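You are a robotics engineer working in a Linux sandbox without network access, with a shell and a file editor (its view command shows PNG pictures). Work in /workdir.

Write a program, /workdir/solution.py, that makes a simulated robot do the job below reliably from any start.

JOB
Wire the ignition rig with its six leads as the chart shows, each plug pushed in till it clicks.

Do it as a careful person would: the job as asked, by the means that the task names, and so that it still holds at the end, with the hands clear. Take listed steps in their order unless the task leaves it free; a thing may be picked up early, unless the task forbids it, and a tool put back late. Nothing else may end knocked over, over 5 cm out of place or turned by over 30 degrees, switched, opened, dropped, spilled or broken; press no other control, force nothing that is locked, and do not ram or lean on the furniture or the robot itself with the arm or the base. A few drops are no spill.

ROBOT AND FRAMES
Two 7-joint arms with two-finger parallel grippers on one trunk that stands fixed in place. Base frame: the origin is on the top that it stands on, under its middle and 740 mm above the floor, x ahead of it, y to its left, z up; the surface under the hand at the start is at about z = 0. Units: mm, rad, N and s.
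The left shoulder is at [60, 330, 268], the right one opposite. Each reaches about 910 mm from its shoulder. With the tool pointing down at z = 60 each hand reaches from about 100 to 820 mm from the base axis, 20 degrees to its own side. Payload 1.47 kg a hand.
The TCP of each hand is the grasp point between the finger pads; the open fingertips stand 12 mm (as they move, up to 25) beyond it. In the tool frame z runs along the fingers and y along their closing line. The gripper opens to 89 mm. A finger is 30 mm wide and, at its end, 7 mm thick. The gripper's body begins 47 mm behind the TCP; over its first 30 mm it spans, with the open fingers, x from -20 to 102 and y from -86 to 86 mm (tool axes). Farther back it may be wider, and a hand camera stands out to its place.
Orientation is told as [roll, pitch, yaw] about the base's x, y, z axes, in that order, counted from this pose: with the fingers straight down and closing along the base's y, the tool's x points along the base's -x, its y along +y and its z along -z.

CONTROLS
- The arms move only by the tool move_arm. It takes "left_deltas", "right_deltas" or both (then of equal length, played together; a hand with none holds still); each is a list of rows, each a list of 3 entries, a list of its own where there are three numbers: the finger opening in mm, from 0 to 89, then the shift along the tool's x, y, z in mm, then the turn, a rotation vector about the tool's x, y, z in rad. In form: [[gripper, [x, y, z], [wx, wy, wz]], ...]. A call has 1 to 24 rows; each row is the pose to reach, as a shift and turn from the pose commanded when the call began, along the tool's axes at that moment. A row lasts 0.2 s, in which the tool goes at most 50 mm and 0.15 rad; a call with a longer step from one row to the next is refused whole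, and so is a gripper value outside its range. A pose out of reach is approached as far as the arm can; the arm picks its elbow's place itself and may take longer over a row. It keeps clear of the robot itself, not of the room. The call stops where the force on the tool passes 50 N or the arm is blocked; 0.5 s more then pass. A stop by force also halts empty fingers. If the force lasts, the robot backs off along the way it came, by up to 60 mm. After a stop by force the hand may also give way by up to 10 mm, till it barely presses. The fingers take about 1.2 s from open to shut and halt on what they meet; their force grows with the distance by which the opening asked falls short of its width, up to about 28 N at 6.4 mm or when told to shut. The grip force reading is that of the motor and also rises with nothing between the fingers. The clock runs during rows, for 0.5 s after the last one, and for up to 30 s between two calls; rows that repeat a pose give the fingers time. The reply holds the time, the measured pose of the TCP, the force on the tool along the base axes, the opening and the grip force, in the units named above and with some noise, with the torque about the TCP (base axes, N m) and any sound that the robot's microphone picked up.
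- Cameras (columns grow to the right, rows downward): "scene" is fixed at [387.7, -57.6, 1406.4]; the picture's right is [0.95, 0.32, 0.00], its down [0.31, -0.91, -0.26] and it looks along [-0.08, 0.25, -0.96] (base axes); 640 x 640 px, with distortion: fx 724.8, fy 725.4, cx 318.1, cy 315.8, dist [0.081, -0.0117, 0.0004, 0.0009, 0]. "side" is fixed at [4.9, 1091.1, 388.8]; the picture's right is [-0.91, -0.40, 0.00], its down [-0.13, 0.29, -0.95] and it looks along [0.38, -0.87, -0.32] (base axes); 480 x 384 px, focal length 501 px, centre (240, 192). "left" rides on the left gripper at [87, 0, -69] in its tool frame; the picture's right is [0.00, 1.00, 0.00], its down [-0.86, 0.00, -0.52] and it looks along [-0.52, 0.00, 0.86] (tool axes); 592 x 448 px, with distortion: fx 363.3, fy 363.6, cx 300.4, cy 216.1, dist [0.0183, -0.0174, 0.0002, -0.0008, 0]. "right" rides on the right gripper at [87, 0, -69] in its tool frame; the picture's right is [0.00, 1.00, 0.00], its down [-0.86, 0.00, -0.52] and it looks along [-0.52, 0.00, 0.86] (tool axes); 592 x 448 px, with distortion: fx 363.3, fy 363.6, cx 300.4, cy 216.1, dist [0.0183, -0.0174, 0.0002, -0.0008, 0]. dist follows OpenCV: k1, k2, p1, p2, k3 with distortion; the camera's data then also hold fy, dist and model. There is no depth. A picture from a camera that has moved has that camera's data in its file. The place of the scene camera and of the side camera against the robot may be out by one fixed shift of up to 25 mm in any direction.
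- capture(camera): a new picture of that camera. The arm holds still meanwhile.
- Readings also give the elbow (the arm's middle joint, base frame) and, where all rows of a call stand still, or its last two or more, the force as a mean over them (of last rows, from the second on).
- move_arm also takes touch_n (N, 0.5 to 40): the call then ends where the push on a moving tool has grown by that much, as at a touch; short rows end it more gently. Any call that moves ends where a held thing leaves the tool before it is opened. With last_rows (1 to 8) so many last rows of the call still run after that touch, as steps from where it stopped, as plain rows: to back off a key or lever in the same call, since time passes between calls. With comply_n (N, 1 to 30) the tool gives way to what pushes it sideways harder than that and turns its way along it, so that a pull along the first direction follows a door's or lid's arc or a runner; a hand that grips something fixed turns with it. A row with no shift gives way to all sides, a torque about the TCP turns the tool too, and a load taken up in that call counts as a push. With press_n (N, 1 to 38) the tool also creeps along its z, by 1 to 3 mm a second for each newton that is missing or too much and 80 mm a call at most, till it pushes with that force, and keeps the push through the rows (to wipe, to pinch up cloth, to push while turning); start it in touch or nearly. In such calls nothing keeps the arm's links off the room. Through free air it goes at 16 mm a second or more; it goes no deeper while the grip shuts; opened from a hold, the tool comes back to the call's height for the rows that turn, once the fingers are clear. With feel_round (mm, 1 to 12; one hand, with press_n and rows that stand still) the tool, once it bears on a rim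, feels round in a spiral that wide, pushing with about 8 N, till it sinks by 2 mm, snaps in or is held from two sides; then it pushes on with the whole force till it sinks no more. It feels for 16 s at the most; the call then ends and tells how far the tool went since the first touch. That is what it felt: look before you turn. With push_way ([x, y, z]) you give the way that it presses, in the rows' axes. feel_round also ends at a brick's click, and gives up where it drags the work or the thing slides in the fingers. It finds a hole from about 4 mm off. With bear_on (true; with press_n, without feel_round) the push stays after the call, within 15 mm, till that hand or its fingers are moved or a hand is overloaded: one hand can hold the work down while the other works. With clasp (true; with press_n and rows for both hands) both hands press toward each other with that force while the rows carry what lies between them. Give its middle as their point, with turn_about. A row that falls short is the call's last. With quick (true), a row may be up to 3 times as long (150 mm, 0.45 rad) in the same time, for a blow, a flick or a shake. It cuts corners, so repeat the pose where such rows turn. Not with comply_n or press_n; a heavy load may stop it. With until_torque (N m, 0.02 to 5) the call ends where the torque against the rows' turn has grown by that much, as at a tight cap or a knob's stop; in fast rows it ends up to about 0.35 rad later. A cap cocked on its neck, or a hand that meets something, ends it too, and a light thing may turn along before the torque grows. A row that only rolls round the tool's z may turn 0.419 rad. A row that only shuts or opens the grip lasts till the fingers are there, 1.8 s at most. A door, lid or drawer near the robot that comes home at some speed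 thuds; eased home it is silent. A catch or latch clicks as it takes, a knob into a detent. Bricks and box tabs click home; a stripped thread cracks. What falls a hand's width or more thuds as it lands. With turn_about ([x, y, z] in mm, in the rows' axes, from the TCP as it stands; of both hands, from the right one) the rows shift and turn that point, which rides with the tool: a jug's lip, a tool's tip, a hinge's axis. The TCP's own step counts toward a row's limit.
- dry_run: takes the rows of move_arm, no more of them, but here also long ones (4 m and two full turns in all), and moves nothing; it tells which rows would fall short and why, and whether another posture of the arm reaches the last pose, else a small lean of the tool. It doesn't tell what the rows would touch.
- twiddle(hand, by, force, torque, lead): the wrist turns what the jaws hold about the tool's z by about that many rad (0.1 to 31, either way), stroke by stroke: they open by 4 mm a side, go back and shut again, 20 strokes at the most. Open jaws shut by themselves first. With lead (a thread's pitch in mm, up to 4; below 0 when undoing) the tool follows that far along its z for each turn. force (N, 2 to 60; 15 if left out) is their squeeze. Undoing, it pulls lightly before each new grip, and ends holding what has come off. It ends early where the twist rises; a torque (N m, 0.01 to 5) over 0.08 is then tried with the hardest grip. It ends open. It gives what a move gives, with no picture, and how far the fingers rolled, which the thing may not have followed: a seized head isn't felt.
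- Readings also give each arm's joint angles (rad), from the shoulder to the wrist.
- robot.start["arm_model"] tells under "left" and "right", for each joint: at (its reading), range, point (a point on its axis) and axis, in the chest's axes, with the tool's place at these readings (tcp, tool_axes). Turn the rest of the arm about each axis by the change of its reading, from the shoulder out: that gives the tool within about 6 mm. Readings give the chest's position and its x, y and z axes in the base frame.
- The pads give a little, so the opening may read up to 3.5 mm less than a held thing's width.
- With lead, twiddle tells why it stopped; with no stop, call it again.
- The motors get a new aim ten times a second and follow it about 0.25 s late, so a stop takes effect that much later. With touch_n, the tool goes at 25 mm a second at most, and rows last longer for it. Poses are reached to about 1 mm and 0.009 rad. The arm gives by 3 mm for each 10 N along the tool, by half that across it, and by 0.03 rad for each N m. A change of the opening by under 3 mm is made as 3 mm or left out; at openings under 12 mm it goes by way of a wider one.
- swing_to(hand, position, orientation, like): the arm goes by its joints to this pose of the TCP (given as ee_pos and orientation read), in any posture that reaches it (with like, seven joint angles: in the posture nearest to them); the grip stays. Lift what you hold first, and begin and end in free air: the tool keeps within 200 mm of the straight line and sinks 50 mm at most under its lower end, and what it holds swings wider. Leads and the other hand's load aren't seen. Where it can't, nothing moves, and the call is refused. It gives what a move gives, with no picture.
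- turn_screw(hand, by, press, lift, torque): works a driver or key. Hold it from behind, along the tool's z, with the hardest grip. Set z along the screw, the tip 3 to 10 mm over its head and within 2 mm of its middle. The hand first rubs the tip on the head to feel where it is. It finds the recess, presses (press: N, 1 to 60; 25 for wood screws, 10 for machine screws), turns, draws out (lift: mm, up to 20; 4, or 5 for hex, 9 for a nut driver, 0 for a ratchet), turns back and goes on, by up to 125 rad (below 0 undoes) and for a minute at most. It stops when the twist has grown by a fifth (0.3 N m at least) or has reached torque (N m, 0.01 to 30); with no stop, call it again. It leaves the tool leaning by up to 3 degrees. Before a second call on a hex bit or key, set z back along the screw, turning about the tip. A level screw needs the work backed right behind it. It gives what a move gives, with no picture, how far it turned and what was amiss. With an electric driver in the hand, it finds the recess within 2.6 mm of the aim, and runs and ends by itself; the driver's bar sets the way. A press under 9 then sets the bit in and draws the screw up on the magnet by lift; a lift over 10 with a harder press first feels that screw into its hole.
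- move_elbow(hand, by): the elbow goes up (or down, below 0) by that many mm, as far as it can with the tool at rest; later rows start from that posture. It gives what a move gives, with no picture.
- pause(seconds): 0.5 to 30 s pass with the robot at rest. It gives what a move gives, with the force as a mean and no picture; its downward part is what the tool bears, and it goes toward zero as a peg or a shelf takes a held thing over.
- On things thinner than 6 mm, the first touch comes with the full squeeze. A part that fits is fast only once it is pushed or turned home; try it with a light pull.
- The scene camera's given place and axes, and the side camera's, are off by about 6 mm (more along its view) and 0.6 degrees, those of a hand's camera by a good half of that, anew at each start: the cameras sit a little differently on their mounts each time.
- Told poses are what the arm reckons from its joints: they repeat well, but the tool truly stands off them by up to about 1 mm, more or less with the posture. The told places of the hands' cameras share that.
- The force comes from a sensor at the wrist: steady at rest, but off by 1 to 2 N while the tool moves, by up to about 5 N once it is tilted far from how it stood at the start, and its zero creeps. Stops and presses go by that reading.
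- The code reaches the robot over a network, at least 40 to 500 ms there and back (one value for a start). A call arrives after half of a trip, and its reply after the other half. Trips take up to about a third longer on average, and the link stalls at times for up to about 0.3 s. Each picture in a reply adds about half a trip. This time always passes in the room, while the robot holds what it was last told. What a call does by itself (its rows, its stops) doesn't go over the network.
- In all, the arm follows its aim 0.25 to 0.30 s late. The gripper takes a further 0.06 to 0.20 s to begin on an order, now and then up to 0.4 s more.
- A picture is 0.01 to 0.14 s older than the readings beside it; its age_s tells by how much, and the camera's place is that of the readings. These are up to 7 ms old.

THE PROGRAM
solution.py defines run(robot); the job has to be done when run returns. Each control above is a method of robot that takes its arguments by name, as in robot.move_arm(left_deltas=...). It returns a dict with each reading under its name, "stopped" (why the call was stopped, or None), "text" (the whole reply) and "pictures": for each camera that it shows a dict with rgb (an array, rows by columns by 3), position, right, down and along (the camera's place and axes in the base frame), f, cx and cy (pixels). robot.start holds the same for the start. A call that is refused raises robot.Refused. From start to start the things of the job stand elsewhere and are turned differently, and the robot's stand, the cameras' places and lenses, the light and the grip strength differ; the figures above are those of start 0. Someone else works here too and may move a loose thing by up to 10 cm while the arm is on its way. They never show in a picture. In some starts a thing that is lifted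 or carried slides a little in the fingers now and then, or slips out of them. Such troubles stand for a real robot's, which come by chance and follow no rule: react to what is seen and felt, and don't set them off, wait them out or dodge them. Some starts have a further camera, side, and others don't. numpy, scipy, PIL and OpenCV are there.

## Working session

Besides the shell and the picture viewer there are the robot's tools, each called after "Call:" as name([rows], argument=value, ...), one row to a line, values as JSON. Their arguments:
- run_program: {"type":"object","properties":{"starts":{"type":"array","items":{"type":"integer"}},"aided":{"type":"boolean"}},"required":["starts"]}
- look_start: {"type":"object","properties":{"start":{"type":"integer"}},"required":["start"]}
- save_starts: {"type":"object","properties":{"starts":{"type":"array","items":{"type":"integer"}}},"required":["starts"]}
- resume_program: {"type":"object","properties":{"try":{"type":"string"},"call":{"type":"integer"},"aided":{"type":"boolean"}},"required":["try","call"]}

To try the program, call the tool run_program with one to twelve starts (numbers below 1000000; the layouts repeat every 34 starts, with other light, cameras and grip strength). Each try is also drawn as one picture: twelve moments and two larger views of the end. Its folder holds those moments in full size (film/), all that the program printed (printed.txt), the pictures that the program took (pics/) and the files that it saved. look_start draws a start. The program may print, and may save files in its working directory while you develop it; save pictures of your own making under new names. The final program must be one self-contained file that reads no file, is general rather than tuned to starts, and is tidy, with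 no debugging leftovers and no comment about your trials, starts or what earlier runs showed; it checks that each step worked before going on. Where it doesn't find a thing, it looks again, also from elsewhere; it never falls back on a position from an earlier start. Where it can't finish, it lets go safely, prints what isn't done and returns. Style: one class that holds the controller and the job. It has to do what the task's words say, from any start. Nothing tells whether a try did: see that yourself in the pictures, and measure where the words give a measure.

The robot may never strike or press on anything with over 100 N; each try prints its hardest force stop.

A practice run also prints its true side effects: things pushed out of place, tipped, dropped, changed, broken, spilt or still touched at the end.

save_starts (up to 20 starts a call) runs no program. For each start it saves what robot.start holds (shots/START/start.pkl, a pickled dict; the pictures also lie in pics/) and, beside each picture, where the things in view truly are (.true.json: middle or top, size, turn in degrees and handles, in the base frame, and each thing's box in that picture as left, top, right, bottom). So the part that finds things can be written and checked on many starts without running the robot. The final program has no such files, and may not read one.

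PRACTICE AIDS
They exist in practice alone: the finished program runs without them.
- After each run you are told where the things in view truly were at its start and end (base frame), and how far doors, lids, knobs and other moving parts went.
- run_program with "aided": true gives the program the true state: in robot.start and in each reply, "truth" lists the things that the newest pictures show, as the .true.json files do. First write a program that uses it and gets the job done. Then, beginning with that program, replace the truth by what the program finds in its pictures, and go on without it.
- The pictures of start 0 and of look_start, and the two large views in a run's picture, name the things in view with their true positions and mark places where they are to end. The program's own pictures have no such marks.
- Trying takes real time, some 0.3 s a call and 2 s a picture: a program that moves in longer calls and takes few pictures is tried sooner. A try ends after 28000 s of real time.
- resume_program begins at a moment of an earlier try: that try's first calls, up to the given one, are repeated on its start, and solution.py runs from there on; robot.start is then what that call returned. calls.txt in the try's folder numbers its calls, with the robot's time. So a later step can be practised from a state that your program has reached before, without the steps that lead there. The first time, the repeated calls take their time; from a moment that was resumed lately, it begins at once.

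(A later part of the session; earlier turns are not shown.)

```bash
cd /workdir; ls; wc -l src/*.py; cat src/p7_plan.py
```

```text
ba0.py
base.py
build.py
camu.py
dev.py
e1.py
e18.py
e18b.py
e2.py
e20.py
e3.py
e4.py
ed.py
exp.py
exp_base.py
exp_resume.py
kin.py
lat.pkl
lint.py
mont.py
pics
rigs.pkl
runs
shot.py
shots
show.py
solution.py
src
src_009
src_010
src_012
src_017
src_018
src_020
src_021
src_run_resume.py
start0
t_ba.py
t_ba2.py
t_c.py
t_call.py
t_ch.py
t_ch2.py
t_ch3.py
t_col.py
t_cord.py
t_cr2.py
t_cross.py
t_dim.py
t_emp.py
t_end.py
t_ev.py
t_f.py
t_fake.py
t_fit.py
t_gone.py
t_h.py
t_hand.py
t_hist.py
t_hoist.py
t_i.py
t_ik.py
t_ins.py
t_ins2.py
t_ins3.py
t_jam.py
t_lat.py
t_lat2.py
t_lat3.py
t_loops.py
t_mast.py
t_mem.py
t_np.py
t_own.py
t_park.py
t_peak.py
t_plan.py
t_plug.py
t_press.py
t_rig.py
t_rise.py
t_seat.py
t_seq.py
t_short.py
t_snap.py
t_sp.py
t_spring.py
t_top.py
t_tr.py
t_trap.py
t_traps.py
t_tw.py
t_w.py
t_why.py
v
    87 src/p0_head.py
   118 src/p1_core.py
   116 src/p2a_rig.py
    91 src/p2b_chart.py
   242 src/p3_plugs.py
    67 src/p4_cords.py
   288 src/p5_arms.py
   166 src/p6_look.py
   332 src/p7_plan.py
   402 src/p8_hand.py
   131 src/p9_job.py
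     4 src/run.py
  2044 total
    # ------------------------------------------------------------ planning

    def solids(self, without=None):
        """The rig and the plugs as points, with a radius for each."""
        def slab(x0, x1, y0, y1, z, step=6):
            xs, ys = (np.linspace(a, b, int((b - a) / step) + 2) for a, b in ((x0, x1), (y0, y1)))
            return np.array(list(itertools.product(xs, ys, [z])))

        x, y = BOARD
        rim = slab(-x, x, -y, y, BOARD_Z, 5)
        parts = [slab(-x, x, -y, y, BOARD_Z, 14), rim[(abs(rim[:, :2]) == BOARD).any(1)],
                 slab(-89, -39, -86, 86, MOUTH_Z)]
        for y in (-150, 150):
            parts += [slab(-100, -66, y - 32, y + 32, 52), slab(-66, -24, y - 32, y + 32, MOUTH_Z)]
        for post in CHART_POSTS:
            x, y = SOCKETS[post]
            cylinder = slab(CYLINDER_X - 35, CYLINDER_X + 35, y - 35, y + 35, CYLINDER_Z + 1)
            parts += [slab(x - 13, x + 13, y - 13, y + 13, MOUTH_Z),
                      cylinder[np.hypot(cylinder[:, 0] - CYLINDER_X, cylinder[:, 1] - y) < 35]]
        points = [self.from_rig(np.concatenate(parts))]
        radii = [np.zeros(len(points[0]))]
        for plug in self.loose + list(self.seated.values()):
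            if plug is not without:
                points.append(plug.front + np.array([8, -3, -9, -15, -21, -26, -34, -42])[:, None] * plug.axis)
                radii.append([2, 7, 7, 7, 7, 7, 4, 2])
        return np.concatenate(points), np.concatenate(radii)

    def hand_gaps(self, positions, tools, opening, points):
        """The distance of each of the hand's boxes from each point, for an array of poses."""
        local = np.float32((points - positions[..., None, :]) @ tools)
        x, y, z = local[..., 0], abs(local[..., 1]), local[..., 2]
        return np.stack([np.sqrt(np.maximum(np.maximum(x0 - x, x - x1), 0) ** 2
                                 + np.maximum(y - half - widens * opening / 2, 0) ** 2
                                 + np.maximum(np.maximum(z0 - z, z - z1), 0) ** 2)
                         for x0, x1, half, z0, z1, widens, _ in HAND_BOXES.tolist()], -1)

    def tightness(self, positions, tools, opening, solids, cords):
        """What it costs to have the hand at some poses, one after another; inf where it would hit something."""
        points, radii = solids
        near = np.linalg.norm(points - positions.reshape(-1, 3).mean(0), axis=1) < 260
        gaps = (self.hand_gaps(positions, tools, opening, points[near]) - radii[near, None]).min(-2, initial=99)
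        x0, x1, half, z0, z1, widens, wanted = HAND_BOXES.T
        rise_x, rise_y, rise_z = np.moveaxis(tools[..., 2, :, None], -2, 0)
        floor = (positions[..., 2:] + np.minimum(x0 * rise_x, x1 * rise_x) + np.minimum(z0 * rise_z, z1 * rise_z)
                 - (half + widens * opening / 2) * abs(rise_y))
        ease = (np.minimum(gaps, floor) / wanted).min(-2)
        cost = np.where(ease.min(-1) < 1, np.inf, 0.6 * (np.clip((4 - ease) / 3, 0, 1) ** 2).sum(-1))
        if len(cords):
            brushed = np.clip(1 - self.hand_gaps(positions, tools, opening, cords) / 10, 0, 1).max(-3)
            cost += 1.5 * np.log1p(0.08 * brushed.max(-1).sum(-1) + 0.2 * brushed[..., :2].max(-1).sum(-1))
        for position, tool in self.failures:
            alike = (np.linalg.norm(positions - position, axis=-1) < 20) & ((tools * tool).sum((-1, -2)) > 2.9)
            cost += 1.2 * alike.any(-1)
        return cost

    def cord_points(self, plug, own):
        """The points of the known cords; of this plug's own, if wanted, those away from the plug."""
        points = [np.zeros((0, 3))]
        for cord in self.cords:
            if not self.holds(cord.ends, plug):
                points.append(cord.points)
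            elif own:
                points.append(cord.points[8:] if cord.ends[0] is plug else cord.points[:-8])
        return np.concatenate(points)

    def hold_on(self, plug, slant, top, back=None):
        """A way to hold a plug. The hand leans to the side top, with the fingers at the angle slant to the
        plug and with its camera on top if that is positive; their ends begin back behind the plug's front.

        Its frame has the plug's axis and that side as its first columns;
        tool and tcp are the hand's axes and place in that frame."""
        top = self.unit(top - (top @ plug.axis) * plug.axis)
        sine, cosine, sign = np.sin(abs(slant)), np.cos(slant), np.sign(slant)
        x, z = sign * np.array([sine, cosine, 0]), np.array([cosine, -sine, 0])
        tool = np.column_stack([x, np.cross(z, x), z])
        back = back or max(21.5, 2 * FINGER_HALF * sine + 3.0)
        corners = plug.front - back * plug.axis + np.outer([0, 2 * FINGER_HALF], sine * plug.axis + cosine * top)
        ground = BOARD_Z * (abs(self.to_rig(corners)[:, :2]) < np.add(BOARD, 5)).all(1)
        depth = np.clip((corners[:, 2] - ground).min() - 0.9, 4.5, 7.5)
        return Item(slant=slant, back=back, on_cord=back > BOOT_END, front=plug.front, tool=tool,
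                    frame=np.column_stack([plug.axis, top, np.cross(plug.axis, top)]),
                    tcp=np.array([-back, -depth, 0]) - tool @ [-sign * FINGER_HALF, 0, FINGER_END])

    @staticmethod
    def hand_at(hold, front, frame):
        """The hand's pose when the plug that it holds has this one."""
        return front + frame @ hold.tcp, frame @ hold.tool

    def approach(self, hold, distances):
        """The hand's poses at these distances before it takes the plug."""
        position, tool = self.hand_at(hold, hold.front, hold.frame)
        way = self.unit(1.5 * UP - tool[:, 2])
        return position + np.multiply.outer(distances, way), np.broadcast_to(tool, np.shape(distances) + (3, 3))

    def tipped(self, frame, goal, twists, shares):
        """A plug's frame on its way to pointing down into a socket, or to lying level at another goal,
        while it turns by twists about the vertical."""
        if goal.socket:
            tipping = self.unit(np.cross(frame[:, 0], -UP)) * np.arccos(np.clip(-frame[2, 0], -1, 1))
        else:
            side = self.unit(frame[:, 2] * [1, 1, 0])
            tipping = Rotation.from_matrix(np.column_stack([np.cross(UP, side), UP, side]) @ frame.T).as_rotvec()
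        turning = self.turn(np.multiply.outer(np.multiply.outer(twists, shares), UP))
        return turning @ self.turn(np.multiply.outer(shares, tipping)) @ frame

    def goal_for(self, plug, socket, front=None):
        """Where a plug is to go, and how high it is carried there."""
        front, cords = self.mouth(socket) if socket else front, self.cord_points(plug, False)
        ends = np.array([plug.front, front + 0.1]) * [1, 1, 0]
        crossed = cords[self.rod_gap(cords * [1, 1, 0], *ends, 50) < 0, 2].max(initial=0)
        over_rig = self.box_gap(self.to_rig(np.linspace(*ends, 20))[:, :2], -np.array(BOARD), BOARD).min() < 10
        height = np.clip(crossed + 25, 110 if over_rig else 50, HIGHEST_CARRY)
        return Item(socket=socket, front=front, height=height, detour=[], spot=None)

    def carry(self, hold, goal, twists, count):
        """The hand's poses from over the plug's place to over the goal. Held by its cord, it is that place
        of the cord which goes straight."""
        shares = np.linspace(0, 1, count + 1)
        corners = np.array([np.r_[hold.front[:2], max(goal.height, hold.front[2] + 30)], *goal.detour,
                            np.r_[goal.front[:2], goal.height]])
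        fronts = np.stack([np.interp(shares, np.linspace(0, 1, len(corners)), part) for part in corners.T], -1)
        frames = self.tipped(hold.frame, goal, twists, shares)
        arms = hold.on_cord * hold.back * frames[..., 0]
        chords = arms[..., :1, :] + shares[:, None] * (arms[..., -1:, :] - arms[..., :1, :])
        return self.hand_at(hold, fronts + arms - chords, frames)

    def visit(self, hold, goal, twists):
        """The hand's poses down to the goal and, having let go, away from it."""
        position, tool = self.hand_at(hold, goal.front, self.tipped(hold.frame, goal, twists, np.ones(1)))
        rises, backs = np.array([[50, 25, 0, 0, 0, 40, 90], [0, 0, 0, 15, 30, 30, 30]])[..., None]
        return position + rises * UP - backs * tool[..., 2], np.repeat(tool, len(rises), -3)

    def holds_on(self, plug, slants, backs=(None,), stand_in=None):
        """The holds on a plug (or on a stand-in for it) that leave the hand room, each with its cost."""
        solids, cords, holds = self.solids(plug), self.cord_points(plug, stand_in is None), []
        plug = stand_in or plug
        side, top = self.across(plug.axis)
        rolls = [0.0] if self.middle(plug)[2] < 10 else np.radians(np.arange(-180, 180, 22.5))
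        for (slant, dislike), roll in itertools.product(slants.items(), rolls):
            for rank, (back, opening) in enumerate(itertools.product(backs, (TAKE_OPEN, LEAVE_OPEN))):
                hold = self.hold_on(plug, np.radians(slant), np.cos(roll) * top + np.sin(roll) * side, back)
                positions, tools = self.approach(hold, np.array([0, 12, 30, 60]))
                if tools[0, 2, 2] > -0.4:
                    break
                hold.opening, hold.cost = opening, dislike + 0.3 * rank + abs(tools[0, 2, 1])
                hold.cost += self.tightness(positions, tools, opening, solids, cords)
                if np.isfinite(hold.cost):
                    holds.append(hold)
                    break
        return sorted(holds, key=lambda hold: hold.cost)[:10]

    def cord_holds(self, plug):
        """Holds on a plug's cord, as if that ran on straight to the plug."""
        holds = []
        for index in (5, 9, 13, 17, 21):
            point, behind = plug.tail[index], BOOT_END + index * CORD_STEP
            axis = self.unit((plug.tail[index - 2] - plug.tail[index + 2]) * [1, 1, 0])
            for rise in (0, 3, 6):
                stand_in = Item(front=np.r_[point[:2], max(point[2] + rise, PLUG_RADIUS)] + behind * axis, axis=axis)
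                slants = dict.fromkeys((90, -90), (index + rise) / 10)
                found = self.holds_on(plug, slants, [behind + FINGER_HALF], stand_in)[:4]
                holds += found
                if found:
                    break
        return sorted(holds, key=lambda hold: hold.cost)

    def twist_costs(self, hold, plug, goal):
        """The turns about the vertical that bring the hand to the goal with room to spare, and their costs."""
        twists = np.radians(np.arange(-180, 180, 10))
        if not goal.socket:
            level = self.tipped(hold.frame, goal, 0.0, 1.0)[:, 0]
            twists = np.arctan2(np.cross(level, goal.axis)[2], level @ goal.axis) + np.array([-0.5, 0, 0.5])
        cost = self.tightness(*(part[:, :5] for part in self.visit(hold, goal, twists)), LEAVE_OPEN,
                              self.solids(plug), self.cord_points(plug, False))
        cost += 0 if goal.socket else np.array([0.5, 0, 0.5])
        twists, cost = np.r_[twists, twists - np.copysign(2 * np.pi, twists)], np.r_[cost, cost]
        cost += 0.12 * twists ** 2
        good = np.isfinite(cost) & (abs(twists) < 4.2)
        return twists[good], cost[good]

    def strain(self, hand, q, hold, goal, twists):
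        """What it costs the arm to do the whole move from these postures before the plug; inf if it can't."""
        down = self.approach(hold, np.tile([60, 30, 0, 40], (len(q), 1)))
        parts = zip(down, self.carry(hold, goal, twists, 16), self.visit(hold, goal, twists))
        _, room, gap = self.rehearse(hand, q, *(np.concatenate(part, 1) for part in parts), TAKE_OPEN,
                                     other=self.parked[HANDS[hand == "left"]])
        return np.where((room > 0.05) & (gap > 3), 4 * np.maximum(0.3 - room, 0) + np.maximum(35 - gap, 0) / 20, np.inf)

    def plans(self, plug, goal, holds, ceiling=9.0, spread=1.2):
        """Ways to take a plug to a goal by one of these holds that cost about as little as the best."""
        plans = []
        for hold in holds:
            if hold.cost > ceiling:
                break
            twists, costs = self.twist_costs(hold, plug, goal)
            for hand in HANDS:
                cost = hold.cost + costs + 0.4 * (hand != self.active)
                if not (cost < ceiling).any():
                    continue
                starts = self.postures(hand, *self.approach(hold, np.array([100])))[0]
                starts = starts[self.clearance(hand, starts, TAKE_OPEN, other=self.parked[HANDS[hand == "left"]]) > 15]
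                if not len(starts):
                    continue
                start, turn = np.array(list(itertools.product(range(len(starts)), np.flatnonzero(cost < ceiling)))).T
                q, twist = starts[start], twists[turn]
                cost = cost[turn] + self.strain(hand, q, hold, goal, twist) + 0.2 * abs(q[:, 2])
                order = np.argsort(cost)
                kinds = np.c_[np.round(twist / 0.6), np.round(q[:, 6] / 3)][order]
                plans += [Item(hand=hand, plug=plug, goal=goal, hold=hold, q=q[i], twist=twist[i], cost=cost[i])
                          for i in order[np.unique(kinds, axis=0, return_index=True)[1]] if cost[i] < ceiling]
                ceiling = min([ceiling] + [plan.cost + spread for plan in plans])
        return plans

    def seat(self, plug, socket):
        """A plug as it will stand in a socket."""
        return Item(colour=plug.colour, front=self.mouth(socket), axis=-UP, tail=plug.tail)

    def crossing(self, plug, points):
        """The place where the cord of another loose lead crosses these points of a plug's lead, or None."""
        others = [other for other in self.loose if other is not plug and other is not self.fellow(plug)]
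        cords = [cord.points for cord in self.cords if any(self.holds(others, end) for end in cord.ends)]
        cords = np.concatenate(cords + [other.tail for other in others] + [np.zeros((0, 3))])
        crossed = points[np.linalg.norm(points[:, None, :2] - cords[:, :2], axis=-1).min(1, initial=99) < 4.5]
        return crossed.mean(0) if len(crossed) else None

    def plug_in_plans(self, plug, socket, **limits):
        """Ways to take a plug to a socket. A loose lead that lies crossed with another is hoisted on the way."""
        fellow, hoists = self.fellow(plug), []
        if self.holds(self.loose, fellow):
            hook = self.crossing(plug, next(cord.points for cord in self.cords if self.holds(cord.ends, plug)))
            hoists = [] if hook is None else self.hoist_plans(plug, socket, fellow, hook)
        return hoists or self.plans(plug, self.goal_for(plug, socket), self.holds_on(plug, SLANTS), **limits)

    def spots(self, plug, socket):
        """Free places on the table for a socket's plug, well apart and the handiest first.

        Each is within the cord's reach and has the heading that the cord's spring gives the plug there."""
        fellow = self.seated.get(self.circuit[socket]) or self.fellow(plug)
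        tied = self.holds(self.seated.values(), fellow)
        anchor = fellow.front - BOOT_END * fellow.axis if fellow else plug.tail[-1]
        boots = self.from_rig(list(itertools.product(range(-250, 176, 25), range(-425, 426, 25), [0])))
        boots[:, 2] = PLUG_RADIUS
        reach = (boots - anchor) * [1, 1, 0]
        length = np.linalg.norm(reach, axis=1)
        bend = np.full(len(boots), 0.35) if tied else np.clip(1.35 - length / 250, 0.2, 1.2)
        side = np.sign(np.cross(plug.front - anchor, plug.axis)[2])
        axes = self.heading(np.arctan2(reach[:, 1], reach[:, 0]) + side * bend)
        fronts = boots + BOOT_END * axes
        bodies = fronts[:, None] + np.array([10, -15, -40])[:, None] * axes[:, None]
        board = self.box_gap(self.to_rig(bodies)[..., :2], -np.array(BOARD), BOARD).min(1)
        away = np.linalg.norm(fronts - plug.front, axis=1)
        shoulders = np.array([model.points[0][:2] for model in self.models.values()])
        room = np.minimum(self.room_gap(bodies).min(1) - 80,
                          np.linalg.norm(fronts[:, None, :2] - shoulders, axis=-1).min(1) - 230)
        free = (board > 25) & (room > 0) & (length < (250 if tied else 330)) & (away > 30)
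        for other in self.loose:
            free &= (other is plug) | (np.linalg.norm(bodies - self.middle(other), axis=-1).min(1) > 42)
        cost = (away / 200 + 0.2 * (1 - axes @ plug.axis) + np.maximum(60 - room, 0) / 70
                + np.maximum(190 - length, 0) / 80 + np.maximum(90 - board, 0) / 60)
        cost += np.linalg.norm(bodies[:, :, None] - self.cord_points(plug, False), axis=-1).min((1, 2), initial=99) < 25
        for place in self.spent[socket]:
            cost += 0.8 + 1.5 * (np.linalg.norm(fronts - place, axis=1) < 45)
        spots = []
        for i in np.argsort(cost):
            if free[i] and all(np.linalg.norm(fronts[i] - spot.front) > 45 for spot in spots):
                spots.append(Item(front=fronts[i], axis=axes[i], cost=cost[i]))
        return spots

    def shift_plans(self, plug, socket, holds):
        """Ways to lay a plug elsewhere by one of these holds, so that it can be taken to its socket from there."""
        plans, loose, cords, best = [], self.loose, self.cords, 12.0 + 0.8 * len(self.spent[socket])
        for rank, spot in enumerate(self.spots(plug, socket) if holds else ()):
            if plans and rank > 15:
                break
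            goal = self.goal_for(plug, None, spot.front + 2 * UP)
            goal.axis, goal.spot = spot.axis, spot.front
            ways = self.plans(plug, goal, holds, ceiling=best - spot.cost, spread=0.6)
            if not ways:
                continue
            self.loose = [other for other in loose if other is not plug]
            self.cords = [cord for cord in cords if not self.holds(cord.ends, plug)]
            onward = self.plug_in_plans(spot, socket, ceiling=best - spot.cost, spread=0)
            self.loose, self.cords = loose, cords
            for way in ways if onward else ():
                way.cost += spot.cost + min(plan.cost for plan in onward)
                plans.append(way)
                best = min(best, way.cost)
        return plans

    def hoist_plans(self, plug, socket, fellow, hook):
        """Ways to take a plug to a socket by way of a place high over the hook, so that its lead is drawn
        out of what it lies in and hangs down, and the fellow plug is then set down in the open."""
        seated, holds, plans = self.seated, self.holds_on(plug, SLANTS), []
        self.seated = {socket: self.seat(plug, socket), **seated}
        spots = self.spots(fellow, self.circuit[socket])
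        self.seated = seated
        for rank, spot in enumerate(spots[:8]):
            first, second = hook * [1, 1, 0], spot.front * [1, 1, 0]
            if (plans and rank > 2) or self.room_gap(np.linspace(first, second, 8)[2:] + 150 * UP).min() < 30:
                continue
            goal = self.goal_for(plug, socket)
            goal.detour = [first + HOIST_HEIGHT * UP, second + HOIST_HEIGHT * UP, second + LANDING_HEIGHT * UP]
            goal.spot = spot.front
            for plan in self.plans(plug, goal, holds):
                plan.cost += spot.cost - spots[0].cost
                plans.append(plan)
        return plans

    def drag_plans(self, plugs, socket):
        """Ways to bring a socket's plug into the open by its lead: the end that is plugged in already
        comes out, is hoisted and goes in again."""
        partner = self.seated.get(self.circuit[socket])
        if partner is None:
            return []
        plug = (plugs or [partner])[0]
        return self.hoist_plans(partner, self.circuit[socket], plug, plug.front)

    def choices(self, plugs, socket, stuck):
        """Sets of plans to be tried in turn: easy ones that plug one of these plugs in, then hard ones
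        and ones that lay it better first, and last ones that move it by its cord or its lead's other end.
        Those come first if the work is stuck or another lead lies across the plug."""
        lengths = np.arange(-75, 1, 4)[:, None]
        covered = any(self.crossing(plug, plug.front + lengths * plug.axis) is not None for plug in plugs)
        if stuck or (covered and not self.spent[socket]):
            yield self.drag_plans(plugs, socket)
        direct = [plan for plug in plugs for plan in self.plug_in_plans(plug, socket)]
        yield [plan for plan in direct if plan.cost < 3]
        yield [plan for plan in direct if plan.cost >= 3] + [
            plan for plug in plugs
            for plan in self.shift_plans(plug, socket, self.holds_on(plug, SHIFT_SLANTS, (None, 22, 14)))]
        yield [plan for plug in plugs for plan in self.shift_plans(plug, socket, self.cord_holds(plug))]
        yield self.drag_plans(plugs, socket)
```

```bash
cd /workdir; cat src/p0_head.py src/p9_job.py; cat t_hoist.py; cat dev.py
```

```text
"""Wires the ignition rig as its chart shows.

Lengths are in mm, angles in rad, forces in N. The rig's frame has X toward the
chart, Y toward the battery and z up from the table.
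"""
import itertools
from types import SimpleNamespace as Item

import cv2
import numpy as np
from scipy.optimize import least_squares
from scipy.spatial.transform import Rotation

HANDS = ("left", "right")
UP = np.array([0.0, 0.0, 1.0])
TOOL_AT_REST = np.diag([-1.0, 1.0, -1.0])
CAMERA_IN_TOOL = np.array([87.0, 0.0, -69.0])
CAMERA_AXES = Rotation.from_matrix([[0, 1, 0], [-0.856, 0, -0.518], [-0.518, 0, 0.856]]).as_matrix()
FINGER_END, FINGER_HALF = 25.2, 15.0
WIDE_OPEN, TAKE_OPEN, LEAVE_OPEN, BOOT_OPEN = 89.0, 25.0, 19.0, 7.5

# The hand as boxes in the tool's frame: x from and to, half width in y, z from and to,
# whether it widens with the fingers, and the gap that it should keep from things.
HAND_BOXES = np.array([
    (-15, 15, 7, 8, FINGER_END, 1, 0.7), (-15, 15, 12, -14, 8, 1, 1.5), (-15, 15, 18, -25, -14, 1, 2.5),
    (-18, 18, 48, -48, -25, 1, 4), (-21, 28, 56, -80, -48, 0, 5), (-38, 38, 54, -185, -80, 0, 5),
    (-55, -31, 17, -118, -83, 0, 5), (71, 108, 15, -99, -66, 0, 5), (37, 88, 15, -126, -92, 0, 5)])
# The same more coarsely, as balls: x, y, z, radius, and which way it goes as the fingers open.
HAND_BALLS = np.array(
    [(x, 4 * s, 15, 12, s) for x in (-7, 7) for s in (-1, 1)]
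    + [(0, y * s, z, r, s) for y, z, r in ((5, -6, 17), (24, -35, 26)) for s in (-1, 1)]
    + [(2, y * s, z, r, 0) for y, z, r in ((28, -68, 33), (18, -108, 45)) for s in (-1, 1)]
    + [(0, 0, -152, 52, 0), (-43, 0, -100, 26, 0), (90, 0, -83, 25, 0), (55, 0, -110, 22, 0)])
# The mast between the arms, as rods: two ends and a radius.
MAST = (((0, 0, 0), (0, 0, 50), 55), ((-100, 0, 105), (52, 0, 105), 36), ((0, 0, 115), (-270, 0, 1100), 26))
FOLDED = np.array([0.0, -0.55, 0.0, 1.85, 0.0, 1.8, 0.0])
PARKED = np.array([0.0, -0.95, 0.0, 2.15, 0.0, 1.95, 0.0])

# The rig: sockets (X, Y), all with their mouths at one height.
MOUTH_Z = 41.0
SOCKETS = {
    "A": (19, 150), "B": (19, 50), "C": (19, -50), "D": (19, -150),
    "3V": (-57, 70), "1": (-57, 42), "2": (-57, 14), "3": (-57, -14),
    "4": (-57, -42), "SW": (-57, -70),
    "battery": (-48, 157.5), "switch": (-48, -157.5),
}
CYLINDER_X, CYLINDER_Z = 73.0, 44.0
LABEL_X = -80.0
SCREW = (106.0, 196.0, 11.0)
BOARD, BOARD_Z = (114.0, 204.0), 11.0
# The bench's uprights and header board stand behind this X.
BACK_X = 345.0

# The chart: places on its sheet, to the right of its middle and up from its foot.
CHART_SIZE = (420.0, 300.0)
CHART_STRIP = {"1": -51.0, "2": -17.0, "3": 17.0, "4": 51.0}
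CHART_POSTS = {"A": -141.0, "B": -47.0, "C": 47.0, "D": 141.0}

# A plug, along its axis from the front face of its body toward the pin.
PLUG_RADIUS, CORNER_RADIUS, BODY_LENGTH, BOOT_END = 6.5, 7.03, 28.0, 36.8
PIN_LENGTH = {"orange": 14.0, "red": 9.0, "blue": 9.0}
PLUG_COUNT = {"orange": 8, "red": 2, "blue": 2}
CORD_LENGTH, CORD_STEP = 338.0, 6.0
HIGHEST_CARRY, CLEAR_HEIGHT = 170.0, 240.0
# With one plug at these heights, the other one hangs free and just reaches the table.
HOIST_HEIGHT, LANDING_HEIGHT = 420.0, 285.0
# Angles in degrees at which the fingers may lie to a plug, and how little each is liked.
SLANTS = {35: 0, 45: 0.3, 55: 0.8, -45: 1.0, -55: 1.0, -65: 1.3, -75: 2.0}
SHIFT_SLANTS = {90: 0, -90: 0, 70: 0.2, -70: 0.2, 50: 0.4, -55: 0.4, 35: 0.6}
# A plug is home if it stands less than this over its socket's mouth; a cord under it holds it up to that high.
HOME_WITHIN, CORD_UNDER = 1.0, 3.3
# A plug that was home is plugged in anew if it is seen to stand higher than this.
LIFTED_FROM = 1.8
# How often a plug that is in the hand is tried in its socket.
PUSHES = 6
# The ways from which a plug may come to its socket, in degrees from the one that is farthest from the rig's middle.
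LANES = (0, 25, -25, 180, 155, -155, 55, -55, 90, -90, 125, -125)
# How the hand tries to get out of a cord, one try after another: along and across the fingers' plane, and a turn.
ESCAPES = ((0, 0, 0), (-40, 0, 0), (0, 40, 0), (0, -40, 0), (0, 0, 1.2), (0, 0, -1.2), (40, 0, 0))
# Where the pin feels for a hole, one try after another: along and across the fingers' plane.
PROBES = ((0, 0), (-2.2, 0), (2.2, 0), (0, 2), (0, -2), (-4.4, 0), (4.4, 0),
          (-2.2, 2), (2.2, -2), (-2.2, -2), (2.2, 2))
# The robot's time after which no further plug is taken, in s.
TIME_LIMIT = 5000
TIME_LIMIT = 2800  #DBG



    # ------------------------------------------------------------- the job

    def find_rig(self):
        views = [self.make_view(name, picture) for name, picture in self.robot.start["pictures"].items()]
        self.rig = max((self.search_rig(view) for view in views), key=lambda found: found[0])[1]
        self.parked = {hand: self.parking(hand) for hand in HANDS}
        return self.calibrate(HANDS)

    def wires(self):
        """The chart's wires as (colour, socket, socket), or None if it can't be read."""
        for y, rise in ((0, 1.0), (70, 0.7), (-70, 0.7), (0, 1.6)):
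            views = self.look(self.from_rig([240, y, 135]), self.from_rig([-1, 0, rise]) - self.rig[:3], 420)
            for i in range(len(views)):
                score, chart = self.find_chart(views[i:] + views[:i])
                posts = self.read_chart(views, chart) if score > 0.6 else None
                self.note("chart", score, chart, posts)  #DBG
                if posts:
                    self.chart = chart
                    return [("orange", post, number) for number, post in sorted(posts.items())] + [
                        ("red", "battery", "3V"), ("blue", "switch", "SW")]
        return None

    def fellow(self, plug):
        """The plug at the other end of this one's cord, if that is known."""
        for cord in self.cords:
            if self.holds(cord.ends, plug):
                return cord.ends[cord.ends[0] is plug]
        return None

    def candidates(self, wire, anywhere=False):
        """The loose plugs that may go into the wire's next socket."""
        colour, *sockets = wire
        plugs = [plug for plug in self.loose if plug.colour == colour]
        begun = [self.seated[socket] for socket in sockets if socket in self.seated]
        if colour != "orange":
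            return plugs
        if not begun:
            whole = [plug for plug in plugs if self.holds(plugs, self.fellow(plug))]
            if not anywhere:
                return [plug for plug in whole if self.to_rig(plug.front)[1] * SOCKETS[sockets[0]][1] > 0]
            half_done = any((post in self.seated) != (self.circuit[post] in self.seated) for post in CHART_POSTS)
            return whole or ([] if half_done else plugs)
        single = [plug for plug in plugs if self.fellow(plug) is None]
        count = len(plugs) + sum(plug.colour == colour for plug in self.seated.values())
        if len(single) == 1 and count == PLUG_COUNT[colour] and self.fellow(begun[0]) is None:
            return single
        return [plug for plug in plugs if self.fellow(plug) is begun[0]]

    def search(self, wire):
        """Looks round the rig, at the wire's end of it first, till it finds a plug for the wire."""
        side = np.sign(SOCKETS[wire[1]][1])
        places = [(60, 310), (-130, 260), (0, 160), (170, 260), (-190, 130), (-60, 460), (150, 460), (0, 0),
                  (60, -310), (-130, -260), (-280, 300), (-220, 0), (0, -160), (170, -260)]
        for x, y in places if wire[0] == "orange" else [places[1], places[0]] + places[2:]:
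            if self.candidates(wire):
                return self.candidates(wire)
            self.survey(self.from_rig([x, side * y, 0]))
        return self.candidates(wire, anywhere=True)

    def standing(self, socket):
        """The plugs that stand in a socket without being home."""
        return [plug for plug in self.loose
                if np.linalg.norm(plug.front - self.mouth(socket)) < 15 and plug.axis[2] < -0.9]

    def wire_up(self, wire):
        """Plugs both ends of a lead in, as far as it can."""
        for attempt in range(10):
            empty = [socket for socket in wire[1:] if socket not in self.seated]
            if not empty or self.state["time"] > TIME_LIMIT:
                break
            socket = max(empty, key=lambda socket: len(self.standing(socket)))
            plugs = self.standing(socket) or self.search(wire)
            plan = next(filter(None, map(self.get_ready, self.choices(plugs, socket, stuck=attempt == 6))), None)
            if plan is None:
                self.note("NO PLAN", wire, len(plugs))  #DBG
                break
            if plan.goal.spot is not None:
                self.spent[socket].append(plan.goal.spot)
            self.survey(self.carry_out(plan) * [1, 1, 0.5])
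            if "pop" in self.heard:
                self.inspect()

    def inspect(self, thorough=False):
        """Looks the seated plugs over from above, and from the side if it is to be thorough or while one
        that was heard to pop isn't found. Those that stand too high in every look count as loose again."""
        for y in (100, -100):
            self.survey(self.from_rig([-25, y, 40]))
        rises = {socket: [] for socket in self.seated}
        for y, toward in ((100, (-1, 0, 0.9)), (-100, (-1, 0, 0.9)), (90, (0, 1, 0.9)), (-90, (0, -1, 0.9))):
            if not thorough and "pop" not in self.heard:
                return
            views = self.look(self.from_rig([-25, y, 55]), self.from_rig(toward) - self.rig[:3], 270)
            views = [view for view in views if self.true_up(view)]
            if len(views) < 2:
                continue
            self.check_seats(views)
            for socket, plug in self.seated.items():
                if self.in_sight(views, self.middle(plug)):
                    rises[socket].append(self.rise(views, plug.front, plug.colour))
        self.heard = ""
        self.note("   LIFTED", self.doubtful, {socket: np.array(rises[socket]) for socket in self.seated})  #DBG
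        for socket in list(self.seated):
            limit, unseen = (HOME_WITHIN, LIFTED_FROM) if socket in self.doubtful else (LIFTED_FROM, 0)
            rise = min((rise for rise in rises[socket] if not np.isnan(rise)), default=unseen)
            if rise > limit:
                self.note("   RESEAT", socket, rise)  #DBG
                self.loose.append(self.seated.pop(socket))
                self.loose[-1].front = self.mouth(socket) + rise * UP

    def work(self):
        if not self.find_rig():
            return print("Not done: the rig wasn't found.")
        wires = self.wires()
        if wires is None:
            return print("Not done: the chart couldn't be read.")
        wires.sort(key=lambda wire: (-np.sign(SOCKETS[wire[1]][1]), wire[0] != "orange", abs(SOCKETS[wire[1]][1])))
        self.circuit = {one: other for wire in wires for one, other in itertools.permutations(wire[1:])}
        for _ in range(4):
            for wire in wires:
                self.wire_up(wire)
            self.inspect(thorough=True)
            for hand in HANDS:
                self.park(hand)
            done = len(self.seated) == len(self.circuit) and "pop" not in self.heard
            if done or self.state["time"] > TIME_LIMIT:
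                break
        print(" " * 3000)  #DBG
        for colour, first, second in wires:
            if first not in self.seated or second not in self.seated:
                print(f"Not done: the {colour} lead from {first} to {second}.")
from dev import *
import os
for run,n,k,sock in [('021',94,80,'C'),('021',94,86,'C'),('021',94,98,'4'),('021',84,75,'C'),('019',85,74,'C'),('019',73,78,'C'),('019',100,18,'B'),('021',71,84,'C'),('021',71,96,'4'),('019',68,9,'B'),('019',68,21,'1'),('021',99,72,'C'),('021',94,151,'4')]:
    if not os.path.exists(f'shots/{n}'): print('no shots',n); continue
    w=restore(run,n,k); w.note=lambda *a:None
    wire=('orange',)+tuple(sorted((sock,w.circuit[sock]),reverse=True))
    plugs=w.candidates(wire); t=time.process_time()
    print('==',n,k,sock,[desc(w,p) for p in plugs])
    for i,c in enumerate(w.choices(plugs,sock,False)):
        if c:
            for p in sorted(c,key=lambda p:p.cost)[:2]: print('   ',i,pdesc(w,p),*(['HOIST',w.to_rig(p.goal.detour[0]).round(),w.to_rig(p.goal.spot).round()] if p.goal.detour else []))
            break
    print('    cpu %.1f'%(time.process_time()-t))
import glob,pickle,json,time,sys,re,numpy as np,cv2
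from camu import load
from mont import mont
def source(): return ''.join(open(f).read() for f in sorted(glob.glob('/workdir/src/p*.py')))
exec(compile(source(),'src_all','exec'))
class Fake:
    class Refused(Exception): pass
    def __init__(s,n): s.start=pickle.load(open(f'/workdir/shots/{n}/start.pkl','rb'))
def offline(n): return Wiring(Fake(n))
def pics(w,run,cam='*'):
    out={}
    for f in sorted(glob.glob(f'/workdir/runs/{run}/pics/*_{cam}.png')):
        k=f.split('/')[-1][:-4]; out[k]=w.make_view(k.split('_')[1],load(f[:-4]))
    return out
np.set_printoptions(precision=2,suppress=True,linewidth=200)
def restore(run,n,k):
    w=offline(n); d=pickle.load(open(f'/workdir/runs/{run}_start{n}/stock_{k:03d}.pkl','rb'))
    w.rig,w.mount,w.chart,w.loose,w.seated,w.cords,J=d[:7]
    w.parked={h:w.parking(h) for h in HANDS}
    w.state=dict(w.state)
    for h in HANDS: w.state[h+'_joint angles']=J[h]
    w.active=max(HANDS,key=lambda h:abs(J[h]-w.parked[h])[:6].max())
    return w
def desc(w,p): return '%s %s az %.0f pitch %.0f'%(p.colour,w.to_rig(p.front).round(),(np.degrees(np.arctan2(p.axis[1],p.axis[0])-w.rig[3])+180)%360-180,np.degrees(np.arcsin(-p.axis[2])))
_restore=restore
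def restore(run,n,k):
    w=_restore(run,n,k); d=pickle.load(open(f'/workdir/runs/{run}_start{n}/stock_{k:03d}.pkl','rb'))
    w.circuit={a:b for p in (('B','1'),('A','2'),('D','3'),('C','4'),('battery','3V'),('switch','SW')) for a,b in (p,p[::-1])}
    if len(d)>7: w.failures=d[8]
    if len(d)>9: w.spent=d[9]
    for p in w.loose:
        if not hasattr(p,'tail'):
            p.tail=p.front-(BOOT_END+6*np.arange(24))[:,None]*p.axis
            for c in w.cords:
                if w.holds(c.ends,p): p.tail=(c.points if c.ends[0] is p else c.points[::-1])[:24]
    return w
def pdesc(w,x): return '%s %s slant %.0f lean %.0f back %.0f twist %.0f to %s cost %.1f'%(x.hand,w.to_rig(x.plug.front).round(),np.degrees(x.hold.slant),np.degrees(np.arcsin(x.hold.frame[2,2])),x.hold.back,np.degrees(x.twist),x.goal.socket or desc(w,Item(colour='',front=x.goal.front,axis=x.goal.axis)),x.cost)
def files(run,n): return sorted((f for f in glob.glob(f'/workdir/runs/{run}_start{n}/pics/*.png') if '/000_' not in f),key=lambda f:int(f.split('/')[-1].split('_')[0]))
def views_at(w,run,n,k,c=3): return [w.make_view(f[:-4].split('_')[-1],load(f[:-4])) for f in files(run,n)[k-c:k]]
```

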